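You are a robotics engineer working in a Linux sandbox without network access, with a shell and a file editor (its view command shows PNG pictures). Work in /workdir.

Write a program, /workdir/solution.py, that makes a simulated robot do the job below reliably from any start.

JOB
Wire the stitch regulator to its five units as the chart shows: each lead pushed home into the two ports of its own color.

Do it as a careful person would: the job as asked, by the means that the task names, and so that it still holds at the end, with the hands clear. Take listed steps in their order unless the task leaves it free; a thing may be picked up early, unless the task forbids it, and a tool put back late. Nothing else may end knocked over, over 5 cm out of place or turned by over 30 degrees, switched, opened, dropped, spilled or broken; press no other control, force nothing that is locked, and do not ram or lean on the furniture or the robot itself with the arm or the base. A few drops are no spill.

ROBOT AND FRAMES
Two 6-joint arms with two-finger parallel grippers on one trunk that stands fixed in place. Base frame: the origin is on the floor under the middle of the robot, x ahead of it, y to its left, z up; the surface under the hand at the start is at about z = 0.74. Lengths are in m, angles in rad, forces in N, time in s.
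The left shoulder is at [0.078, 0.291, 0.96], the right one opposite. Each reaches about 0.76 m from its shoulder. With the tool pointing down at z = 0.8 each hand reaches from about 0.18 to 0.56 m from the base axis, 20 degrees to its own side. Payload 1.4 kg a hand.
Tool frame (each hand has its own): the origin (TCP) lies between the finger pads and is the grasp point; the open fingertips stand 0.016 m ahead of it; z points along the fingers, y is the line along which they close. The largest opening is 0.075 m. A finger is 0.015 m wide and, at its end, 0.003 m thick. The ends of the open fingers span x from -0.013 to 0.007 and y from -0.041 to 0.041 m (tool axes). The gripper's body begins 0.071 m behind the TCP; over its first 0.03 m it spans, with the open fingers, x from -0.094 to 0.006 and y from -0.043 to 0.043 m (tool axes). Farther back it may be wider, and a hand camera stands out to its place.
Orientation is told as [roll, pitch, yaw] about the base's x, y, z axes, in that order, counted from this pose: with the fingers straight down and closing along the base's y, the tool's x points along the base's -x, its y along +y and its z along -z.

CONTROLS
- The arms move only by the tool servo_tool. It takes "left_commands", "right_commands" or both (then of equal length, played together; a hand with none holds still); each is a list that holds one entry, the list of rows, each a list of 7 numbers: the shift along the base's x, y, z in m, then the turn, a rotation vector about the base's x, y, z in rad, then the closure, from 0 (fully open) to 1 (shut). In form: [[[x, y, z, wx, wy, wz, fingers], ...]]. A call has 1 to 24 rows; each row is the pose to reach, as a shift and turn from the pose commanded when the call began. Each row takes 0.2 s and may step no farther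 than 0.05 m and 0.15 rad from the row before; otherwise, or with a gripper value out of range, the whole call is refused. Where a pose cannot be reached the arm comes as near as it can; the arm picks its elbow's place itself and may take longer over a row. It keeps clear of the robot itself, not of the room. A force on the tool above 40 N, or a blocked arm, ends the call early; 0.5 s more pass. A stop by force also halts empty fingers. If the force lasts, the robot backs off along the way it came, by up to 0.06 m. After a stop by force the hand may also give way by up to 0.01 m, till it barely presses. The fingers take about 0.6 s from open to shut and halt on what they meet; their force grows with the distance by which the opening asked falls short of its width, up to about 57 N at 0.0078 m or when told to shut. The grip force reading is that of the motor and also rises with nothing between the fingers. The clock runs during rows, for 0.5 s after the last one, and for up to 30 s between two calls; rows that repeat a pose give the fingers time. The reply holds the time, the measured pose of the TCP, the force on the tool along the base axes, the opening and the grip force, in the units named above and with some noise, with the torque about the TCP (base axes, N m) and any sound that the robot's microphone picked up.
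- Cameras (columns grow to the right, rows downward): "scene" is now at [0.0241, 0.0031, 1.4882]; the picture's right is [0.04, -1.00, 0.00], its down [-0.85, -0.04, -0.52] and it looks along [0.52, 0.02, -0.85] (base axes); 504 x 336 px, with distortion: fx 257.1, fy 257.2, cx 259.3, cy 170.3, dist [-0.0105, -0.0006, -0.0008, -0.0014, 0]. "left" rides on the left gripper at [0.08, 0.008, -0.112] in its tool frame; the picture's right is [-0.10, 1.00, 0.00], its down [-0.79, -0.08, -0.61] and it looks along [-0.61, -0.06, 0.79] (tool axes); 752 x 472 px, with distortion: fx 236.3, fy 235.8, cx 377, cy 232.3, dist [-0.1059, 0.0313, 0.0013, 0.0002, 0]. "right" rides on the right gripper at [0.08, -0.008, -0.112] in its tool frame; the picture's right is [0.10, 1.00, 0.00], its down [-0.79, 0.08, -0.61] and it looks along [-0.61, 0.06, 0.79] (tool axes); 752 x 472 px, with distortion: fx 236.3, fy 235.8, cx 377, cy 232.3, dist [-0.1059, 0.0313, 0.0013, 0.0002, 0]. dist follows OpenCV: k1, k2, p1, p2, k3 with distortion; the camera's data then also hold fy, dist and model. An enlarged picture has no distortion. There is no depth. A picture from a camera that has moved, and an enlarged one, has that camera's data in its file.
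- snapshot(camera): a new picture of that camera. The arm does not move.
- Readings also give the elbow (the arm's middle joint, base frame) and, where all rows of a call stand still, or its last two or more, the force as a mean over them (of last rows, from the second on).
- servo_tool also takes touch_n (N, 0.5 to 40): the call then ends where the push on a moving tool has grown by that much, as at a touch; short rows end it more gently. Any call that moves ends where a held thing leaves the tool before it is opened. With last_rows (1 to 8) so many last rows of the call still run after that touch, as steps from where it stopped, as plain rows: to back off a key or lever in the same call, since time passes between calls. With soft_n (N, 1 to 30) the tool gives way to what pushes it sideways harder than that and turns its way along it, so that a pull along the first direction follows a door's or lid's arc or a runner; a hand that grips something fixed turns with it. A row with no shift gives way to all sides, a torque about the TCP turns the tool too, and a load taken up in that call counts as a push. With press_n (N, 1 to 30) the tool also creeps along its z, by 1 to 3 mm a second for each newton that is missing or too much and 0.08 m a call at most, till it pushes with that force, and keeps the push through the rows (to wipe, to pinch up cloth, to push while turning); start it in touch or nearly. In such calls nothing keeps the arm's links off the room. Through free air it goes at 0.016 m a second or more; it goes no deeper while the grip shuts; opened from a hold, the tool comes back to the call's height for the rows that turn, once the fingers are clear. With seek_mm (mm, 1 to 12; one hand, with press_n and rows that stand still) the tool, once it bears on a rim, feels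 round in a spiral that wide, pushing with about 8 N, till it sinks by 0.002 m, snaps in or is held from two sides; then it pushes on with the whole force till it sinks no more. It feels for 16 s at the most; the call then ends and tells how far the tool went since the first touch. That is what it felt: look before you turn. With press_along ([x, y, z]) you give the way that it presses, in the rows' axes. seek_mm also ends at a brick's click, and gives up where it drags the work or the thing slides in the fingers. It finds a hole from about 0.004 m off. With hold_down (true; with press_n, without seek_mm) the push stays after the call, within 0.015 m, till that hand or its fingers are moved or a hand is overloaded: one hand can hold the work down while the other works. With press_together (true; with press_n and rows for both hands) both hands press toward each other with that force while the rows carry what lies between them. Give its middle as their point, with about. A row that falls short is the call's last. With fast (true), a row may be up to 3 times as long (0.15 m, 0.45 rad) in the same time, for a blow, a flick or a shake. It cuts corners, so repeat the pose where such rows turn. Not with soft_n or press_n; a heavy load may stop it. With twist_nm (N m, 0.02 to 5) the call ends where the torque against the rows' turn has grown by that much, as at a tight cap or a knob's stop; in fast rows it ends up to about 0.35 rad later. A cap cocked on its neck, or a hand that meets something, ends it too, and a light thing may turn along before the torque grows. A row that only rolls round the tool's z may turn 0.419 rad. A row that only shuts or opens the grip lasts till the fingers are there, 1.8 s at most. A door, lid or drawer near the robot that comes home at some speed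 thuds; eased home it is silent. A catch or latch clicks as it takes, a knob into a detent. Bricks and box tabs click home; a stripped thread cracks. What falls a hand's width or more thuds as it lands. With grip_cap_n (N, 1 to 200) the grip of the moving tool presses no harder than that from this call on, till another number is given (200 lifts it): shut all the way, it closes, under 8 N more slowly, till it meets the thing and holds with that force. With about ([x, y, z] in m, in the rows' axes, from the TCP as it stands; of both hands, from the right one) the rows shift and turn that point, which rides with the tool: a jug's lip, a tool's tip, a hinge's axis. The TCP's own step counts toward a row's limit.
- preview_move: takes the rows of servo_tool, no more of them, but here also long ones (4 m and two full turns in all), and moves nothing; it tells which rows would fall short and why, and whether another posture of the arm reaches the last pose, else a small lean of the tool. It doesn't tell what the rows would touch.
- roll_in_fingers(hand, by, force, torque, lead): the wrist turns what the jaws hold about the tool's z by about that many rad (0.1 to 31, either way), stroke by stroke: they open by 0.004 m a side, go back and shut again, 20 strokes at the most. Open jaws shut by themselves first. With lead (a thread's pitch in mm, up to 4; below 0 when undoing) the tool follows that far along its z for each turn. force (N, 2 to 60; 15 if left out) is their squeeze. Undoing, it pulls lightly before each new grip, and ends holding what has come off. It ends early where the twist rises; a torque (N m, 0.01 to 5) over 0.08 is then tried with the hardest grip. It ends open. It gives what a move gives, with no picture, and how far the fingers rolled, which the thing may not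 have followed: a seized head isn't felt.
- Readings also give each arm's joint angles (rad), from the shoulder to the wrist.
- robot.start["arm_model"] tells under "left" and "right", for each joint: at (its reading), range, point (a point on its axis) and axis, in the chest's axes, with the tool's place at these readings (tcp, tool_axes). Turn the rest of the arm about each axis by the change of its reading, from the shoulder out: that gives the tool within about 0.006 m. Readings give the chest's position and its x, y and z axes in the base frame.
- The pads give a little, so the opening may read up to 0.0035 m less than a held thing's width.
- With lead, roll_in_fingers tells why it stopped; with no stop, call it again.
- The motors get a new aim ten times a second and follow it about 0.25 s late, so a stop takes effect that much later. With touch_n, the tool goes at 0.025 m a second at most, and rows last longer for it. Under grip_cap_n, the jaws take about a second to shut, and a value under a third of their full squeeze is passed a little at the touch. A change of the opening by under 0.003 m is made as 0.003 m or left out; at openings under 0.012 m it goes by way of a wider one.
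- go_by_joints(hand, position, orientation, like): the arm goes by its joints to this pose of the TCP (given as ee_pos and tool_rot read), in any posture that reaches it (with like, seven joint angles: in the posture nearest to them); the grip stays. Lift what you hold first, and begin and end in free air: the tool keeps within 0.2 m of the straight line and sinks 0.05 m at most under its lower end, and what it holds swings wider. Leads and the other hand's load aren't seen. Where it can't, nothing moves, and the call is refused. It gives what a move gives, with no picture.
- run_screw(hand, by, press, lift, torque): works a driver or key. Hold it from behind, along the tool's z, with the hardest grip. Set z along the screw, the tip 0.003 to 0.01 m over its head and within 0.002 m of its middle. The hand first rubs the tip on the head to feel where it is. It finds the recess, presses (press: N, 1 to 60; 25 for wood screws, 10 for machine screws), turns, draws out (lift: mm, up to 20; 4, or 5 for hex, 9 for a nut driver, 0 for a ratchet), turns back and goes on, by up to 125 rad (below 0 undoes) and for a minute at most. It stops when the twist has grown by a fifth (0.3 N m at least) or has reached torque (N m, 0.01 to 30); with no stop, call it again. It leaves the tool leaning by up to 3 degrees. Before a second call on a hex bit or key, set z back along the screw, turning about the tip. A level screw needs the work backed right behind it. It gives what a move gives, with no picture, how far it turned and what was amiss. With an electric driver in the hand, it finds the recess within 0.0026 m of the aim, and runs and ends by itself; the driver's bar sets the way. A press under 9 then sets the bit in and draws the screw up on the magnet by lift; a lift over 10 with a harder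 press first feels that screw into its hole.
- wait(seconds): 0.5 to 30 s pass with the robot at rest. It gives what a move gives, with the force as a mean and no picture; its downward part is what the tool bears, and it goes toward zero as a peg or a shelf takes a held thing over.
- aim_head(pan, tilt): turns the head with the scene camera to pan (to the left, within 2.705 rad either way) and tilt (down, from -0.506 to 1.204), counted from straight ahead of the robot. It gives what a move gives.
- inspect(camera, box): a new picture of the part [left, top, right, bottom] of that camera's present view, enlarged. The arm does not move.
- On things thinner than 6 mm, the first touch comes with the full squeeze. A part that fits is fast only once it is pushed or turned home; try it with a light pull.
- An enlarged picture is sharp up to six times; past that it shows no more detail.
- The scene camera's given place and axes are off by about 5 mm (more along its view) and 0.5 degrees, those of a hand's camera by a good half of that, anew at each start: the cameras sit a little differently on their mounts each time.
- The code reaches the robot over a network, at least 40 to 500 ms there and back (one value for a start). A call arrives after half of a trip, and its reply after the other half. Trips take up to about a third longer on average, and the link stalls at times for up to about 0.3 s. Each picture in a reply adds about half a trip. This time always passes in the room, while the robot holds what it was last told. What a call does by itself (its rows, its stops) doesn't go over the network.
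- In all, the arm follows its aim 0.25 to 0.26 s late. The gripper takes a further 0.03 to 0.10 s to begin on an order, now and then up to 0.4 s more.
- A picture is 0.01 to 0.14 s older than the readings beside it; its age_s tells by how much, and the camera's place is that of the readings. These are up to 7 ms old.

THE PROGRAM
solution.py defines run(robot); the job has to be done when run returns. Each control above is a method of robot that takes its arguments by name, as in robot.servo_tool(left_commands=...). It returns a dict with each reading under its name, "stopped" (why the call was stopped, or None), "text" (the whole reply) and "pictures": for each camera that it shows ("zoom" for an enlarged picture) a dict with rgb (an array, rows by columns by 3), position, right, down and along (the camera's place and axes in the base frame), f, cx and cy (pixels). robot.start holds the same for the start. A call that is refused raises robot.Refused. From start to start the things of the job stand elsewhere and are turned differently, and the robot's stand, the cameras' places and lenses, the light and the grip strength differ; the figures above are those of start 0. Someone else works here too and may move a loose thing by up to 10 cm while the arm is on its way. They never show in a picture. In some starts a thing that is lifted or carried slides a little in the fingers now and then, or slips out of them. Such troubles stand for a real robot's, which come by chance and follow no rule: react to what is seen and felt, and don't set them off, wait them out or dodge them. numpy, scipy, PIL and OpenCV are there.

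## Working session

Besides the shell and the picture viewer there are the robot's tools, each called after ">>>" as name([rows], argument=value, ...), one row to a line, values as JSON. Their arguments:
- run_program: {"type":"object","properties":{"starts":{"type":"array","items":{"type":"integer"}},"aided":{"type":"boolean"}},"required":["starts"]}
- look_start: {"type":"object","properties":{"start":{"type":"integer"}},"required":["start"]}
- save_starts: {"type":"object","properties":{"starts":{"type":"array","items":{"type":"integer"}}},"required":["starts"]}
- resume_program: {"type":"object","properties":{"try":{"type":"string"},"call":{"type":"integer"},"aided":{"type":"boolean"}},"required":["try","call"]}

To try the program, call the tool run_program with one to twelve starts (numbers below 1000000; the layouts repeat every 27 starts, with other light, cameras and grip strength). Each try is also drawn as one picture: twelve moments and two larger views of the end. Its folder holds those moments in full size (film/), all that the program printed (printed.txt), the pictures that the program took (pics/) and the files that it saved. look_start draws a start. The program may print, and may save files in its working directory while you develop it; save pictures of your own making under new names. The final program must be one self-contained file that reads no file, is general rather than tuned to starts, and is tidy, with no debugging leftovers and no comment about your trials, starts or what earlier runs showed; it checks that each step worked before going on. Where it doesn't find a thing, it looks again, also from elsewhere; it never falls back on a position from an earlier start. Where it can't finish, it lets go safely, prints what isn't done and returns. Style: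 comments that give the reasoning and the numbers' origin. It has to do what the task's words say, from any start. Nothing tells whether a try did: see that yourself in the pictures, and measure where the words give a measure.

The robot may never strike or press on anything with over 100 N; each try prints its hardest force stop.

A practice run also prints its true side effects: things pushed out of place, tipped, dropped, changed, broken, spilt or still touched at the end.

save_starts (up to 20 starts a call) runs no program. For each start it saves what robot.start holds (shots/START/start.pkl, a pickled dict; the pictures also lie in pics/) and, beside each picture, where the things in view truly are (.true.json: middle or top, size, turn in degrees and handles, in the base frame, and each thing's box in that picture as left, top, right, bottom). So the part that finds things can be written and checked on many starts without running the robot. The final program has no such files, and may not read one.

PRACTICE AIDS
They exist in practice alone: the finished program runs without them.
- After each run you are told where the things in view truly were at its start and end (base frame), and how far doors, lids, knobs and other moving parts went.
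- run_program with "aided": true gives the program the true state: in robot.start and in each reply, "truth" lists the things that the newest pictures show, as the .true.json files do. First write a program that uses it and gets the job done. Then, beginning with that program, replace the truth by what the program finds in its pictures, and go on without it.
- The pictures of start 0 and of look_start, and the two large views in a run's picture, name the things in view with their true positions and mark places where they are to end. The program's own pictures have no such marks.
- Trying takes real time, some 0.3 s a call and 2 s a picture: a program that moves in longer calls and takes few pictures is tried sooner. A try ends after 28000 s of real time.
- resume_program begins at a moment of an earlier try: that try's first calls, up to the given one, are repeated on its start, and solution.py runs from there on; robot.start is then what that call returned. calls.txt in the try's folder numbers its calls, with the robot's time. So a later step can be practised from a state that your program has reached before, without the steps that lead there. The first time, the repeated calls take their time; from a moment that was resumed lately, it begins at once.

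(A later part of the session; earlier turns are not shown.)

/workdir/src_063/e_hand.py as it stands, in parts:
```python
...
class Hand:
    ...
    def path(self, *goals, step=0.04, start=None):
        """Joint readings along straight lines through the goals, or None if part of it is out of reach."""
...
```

```bash
cd /workdir; python3 - <<'E'
import cv2,glob,os,numpy as np
def near(run,n,k):
    ns=sorted(int(os.path.basename(f).split('_')[0]) for f in glob.glob(f'runs/063_start{run}/pics/*.png'))
    return ns[ns.index(n)+k]
def g(run,n):
    f=glob.glob(f'runs/063_start{run}/pics/{n:03d}_*.png')[0]; im=cv2.resize(cv2.imread(f),(600,377))
    cv2.putText(im,f'{run}:{n}',(4,16),0,0.6,(255,0,255),2); return im
ims=[g(3013,near(3013,186,-1)),g(3013,186),g(3013,near(3013,186,2)),g(107,near(107,406,-1)),g(107,406),g(107,near(107,406,2)),g(3016,near(3016,697,-1)),g(3016,697),g(3016,near(3016,697,2))]
cv2.imwrite('o.png',np.vstack([np.hstack(ims[i:i+3]) for i in range(0,9,3)]))
E
```

```text
(no output)
```

View /workdir/o.png

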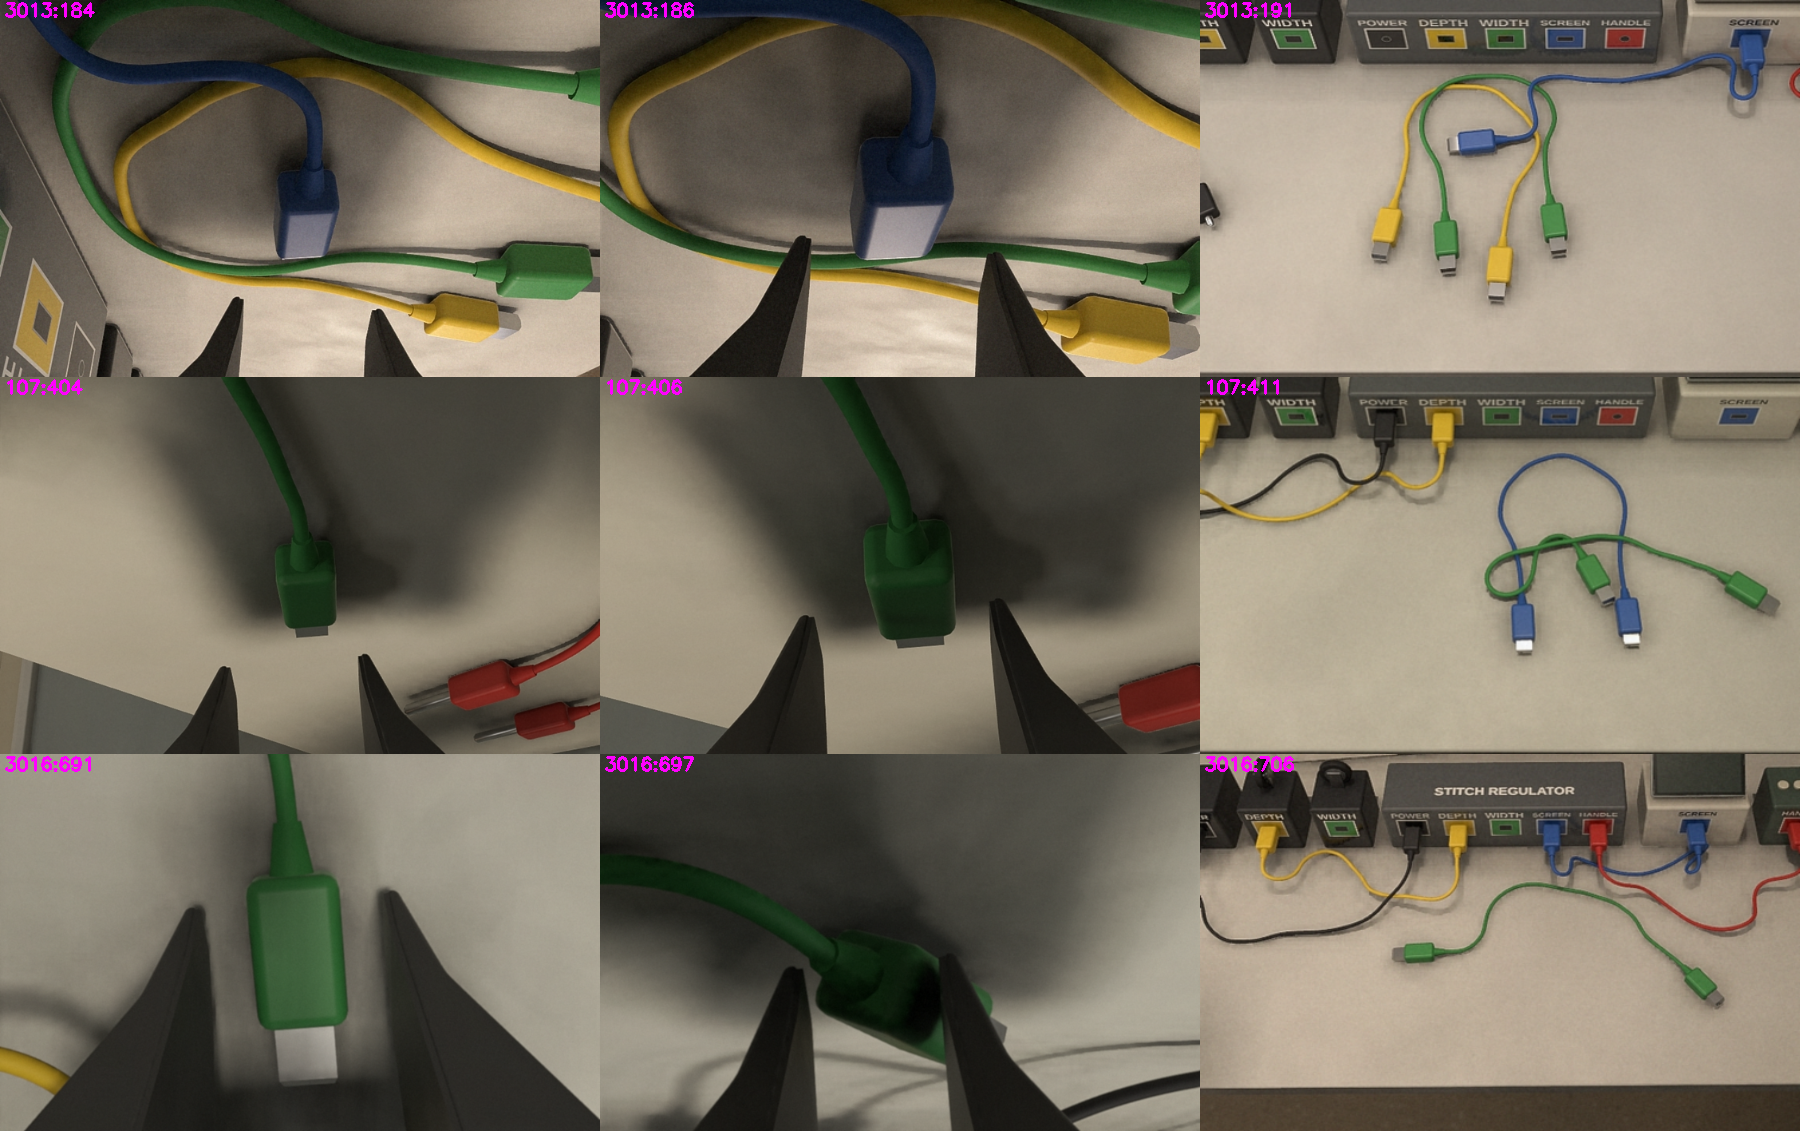

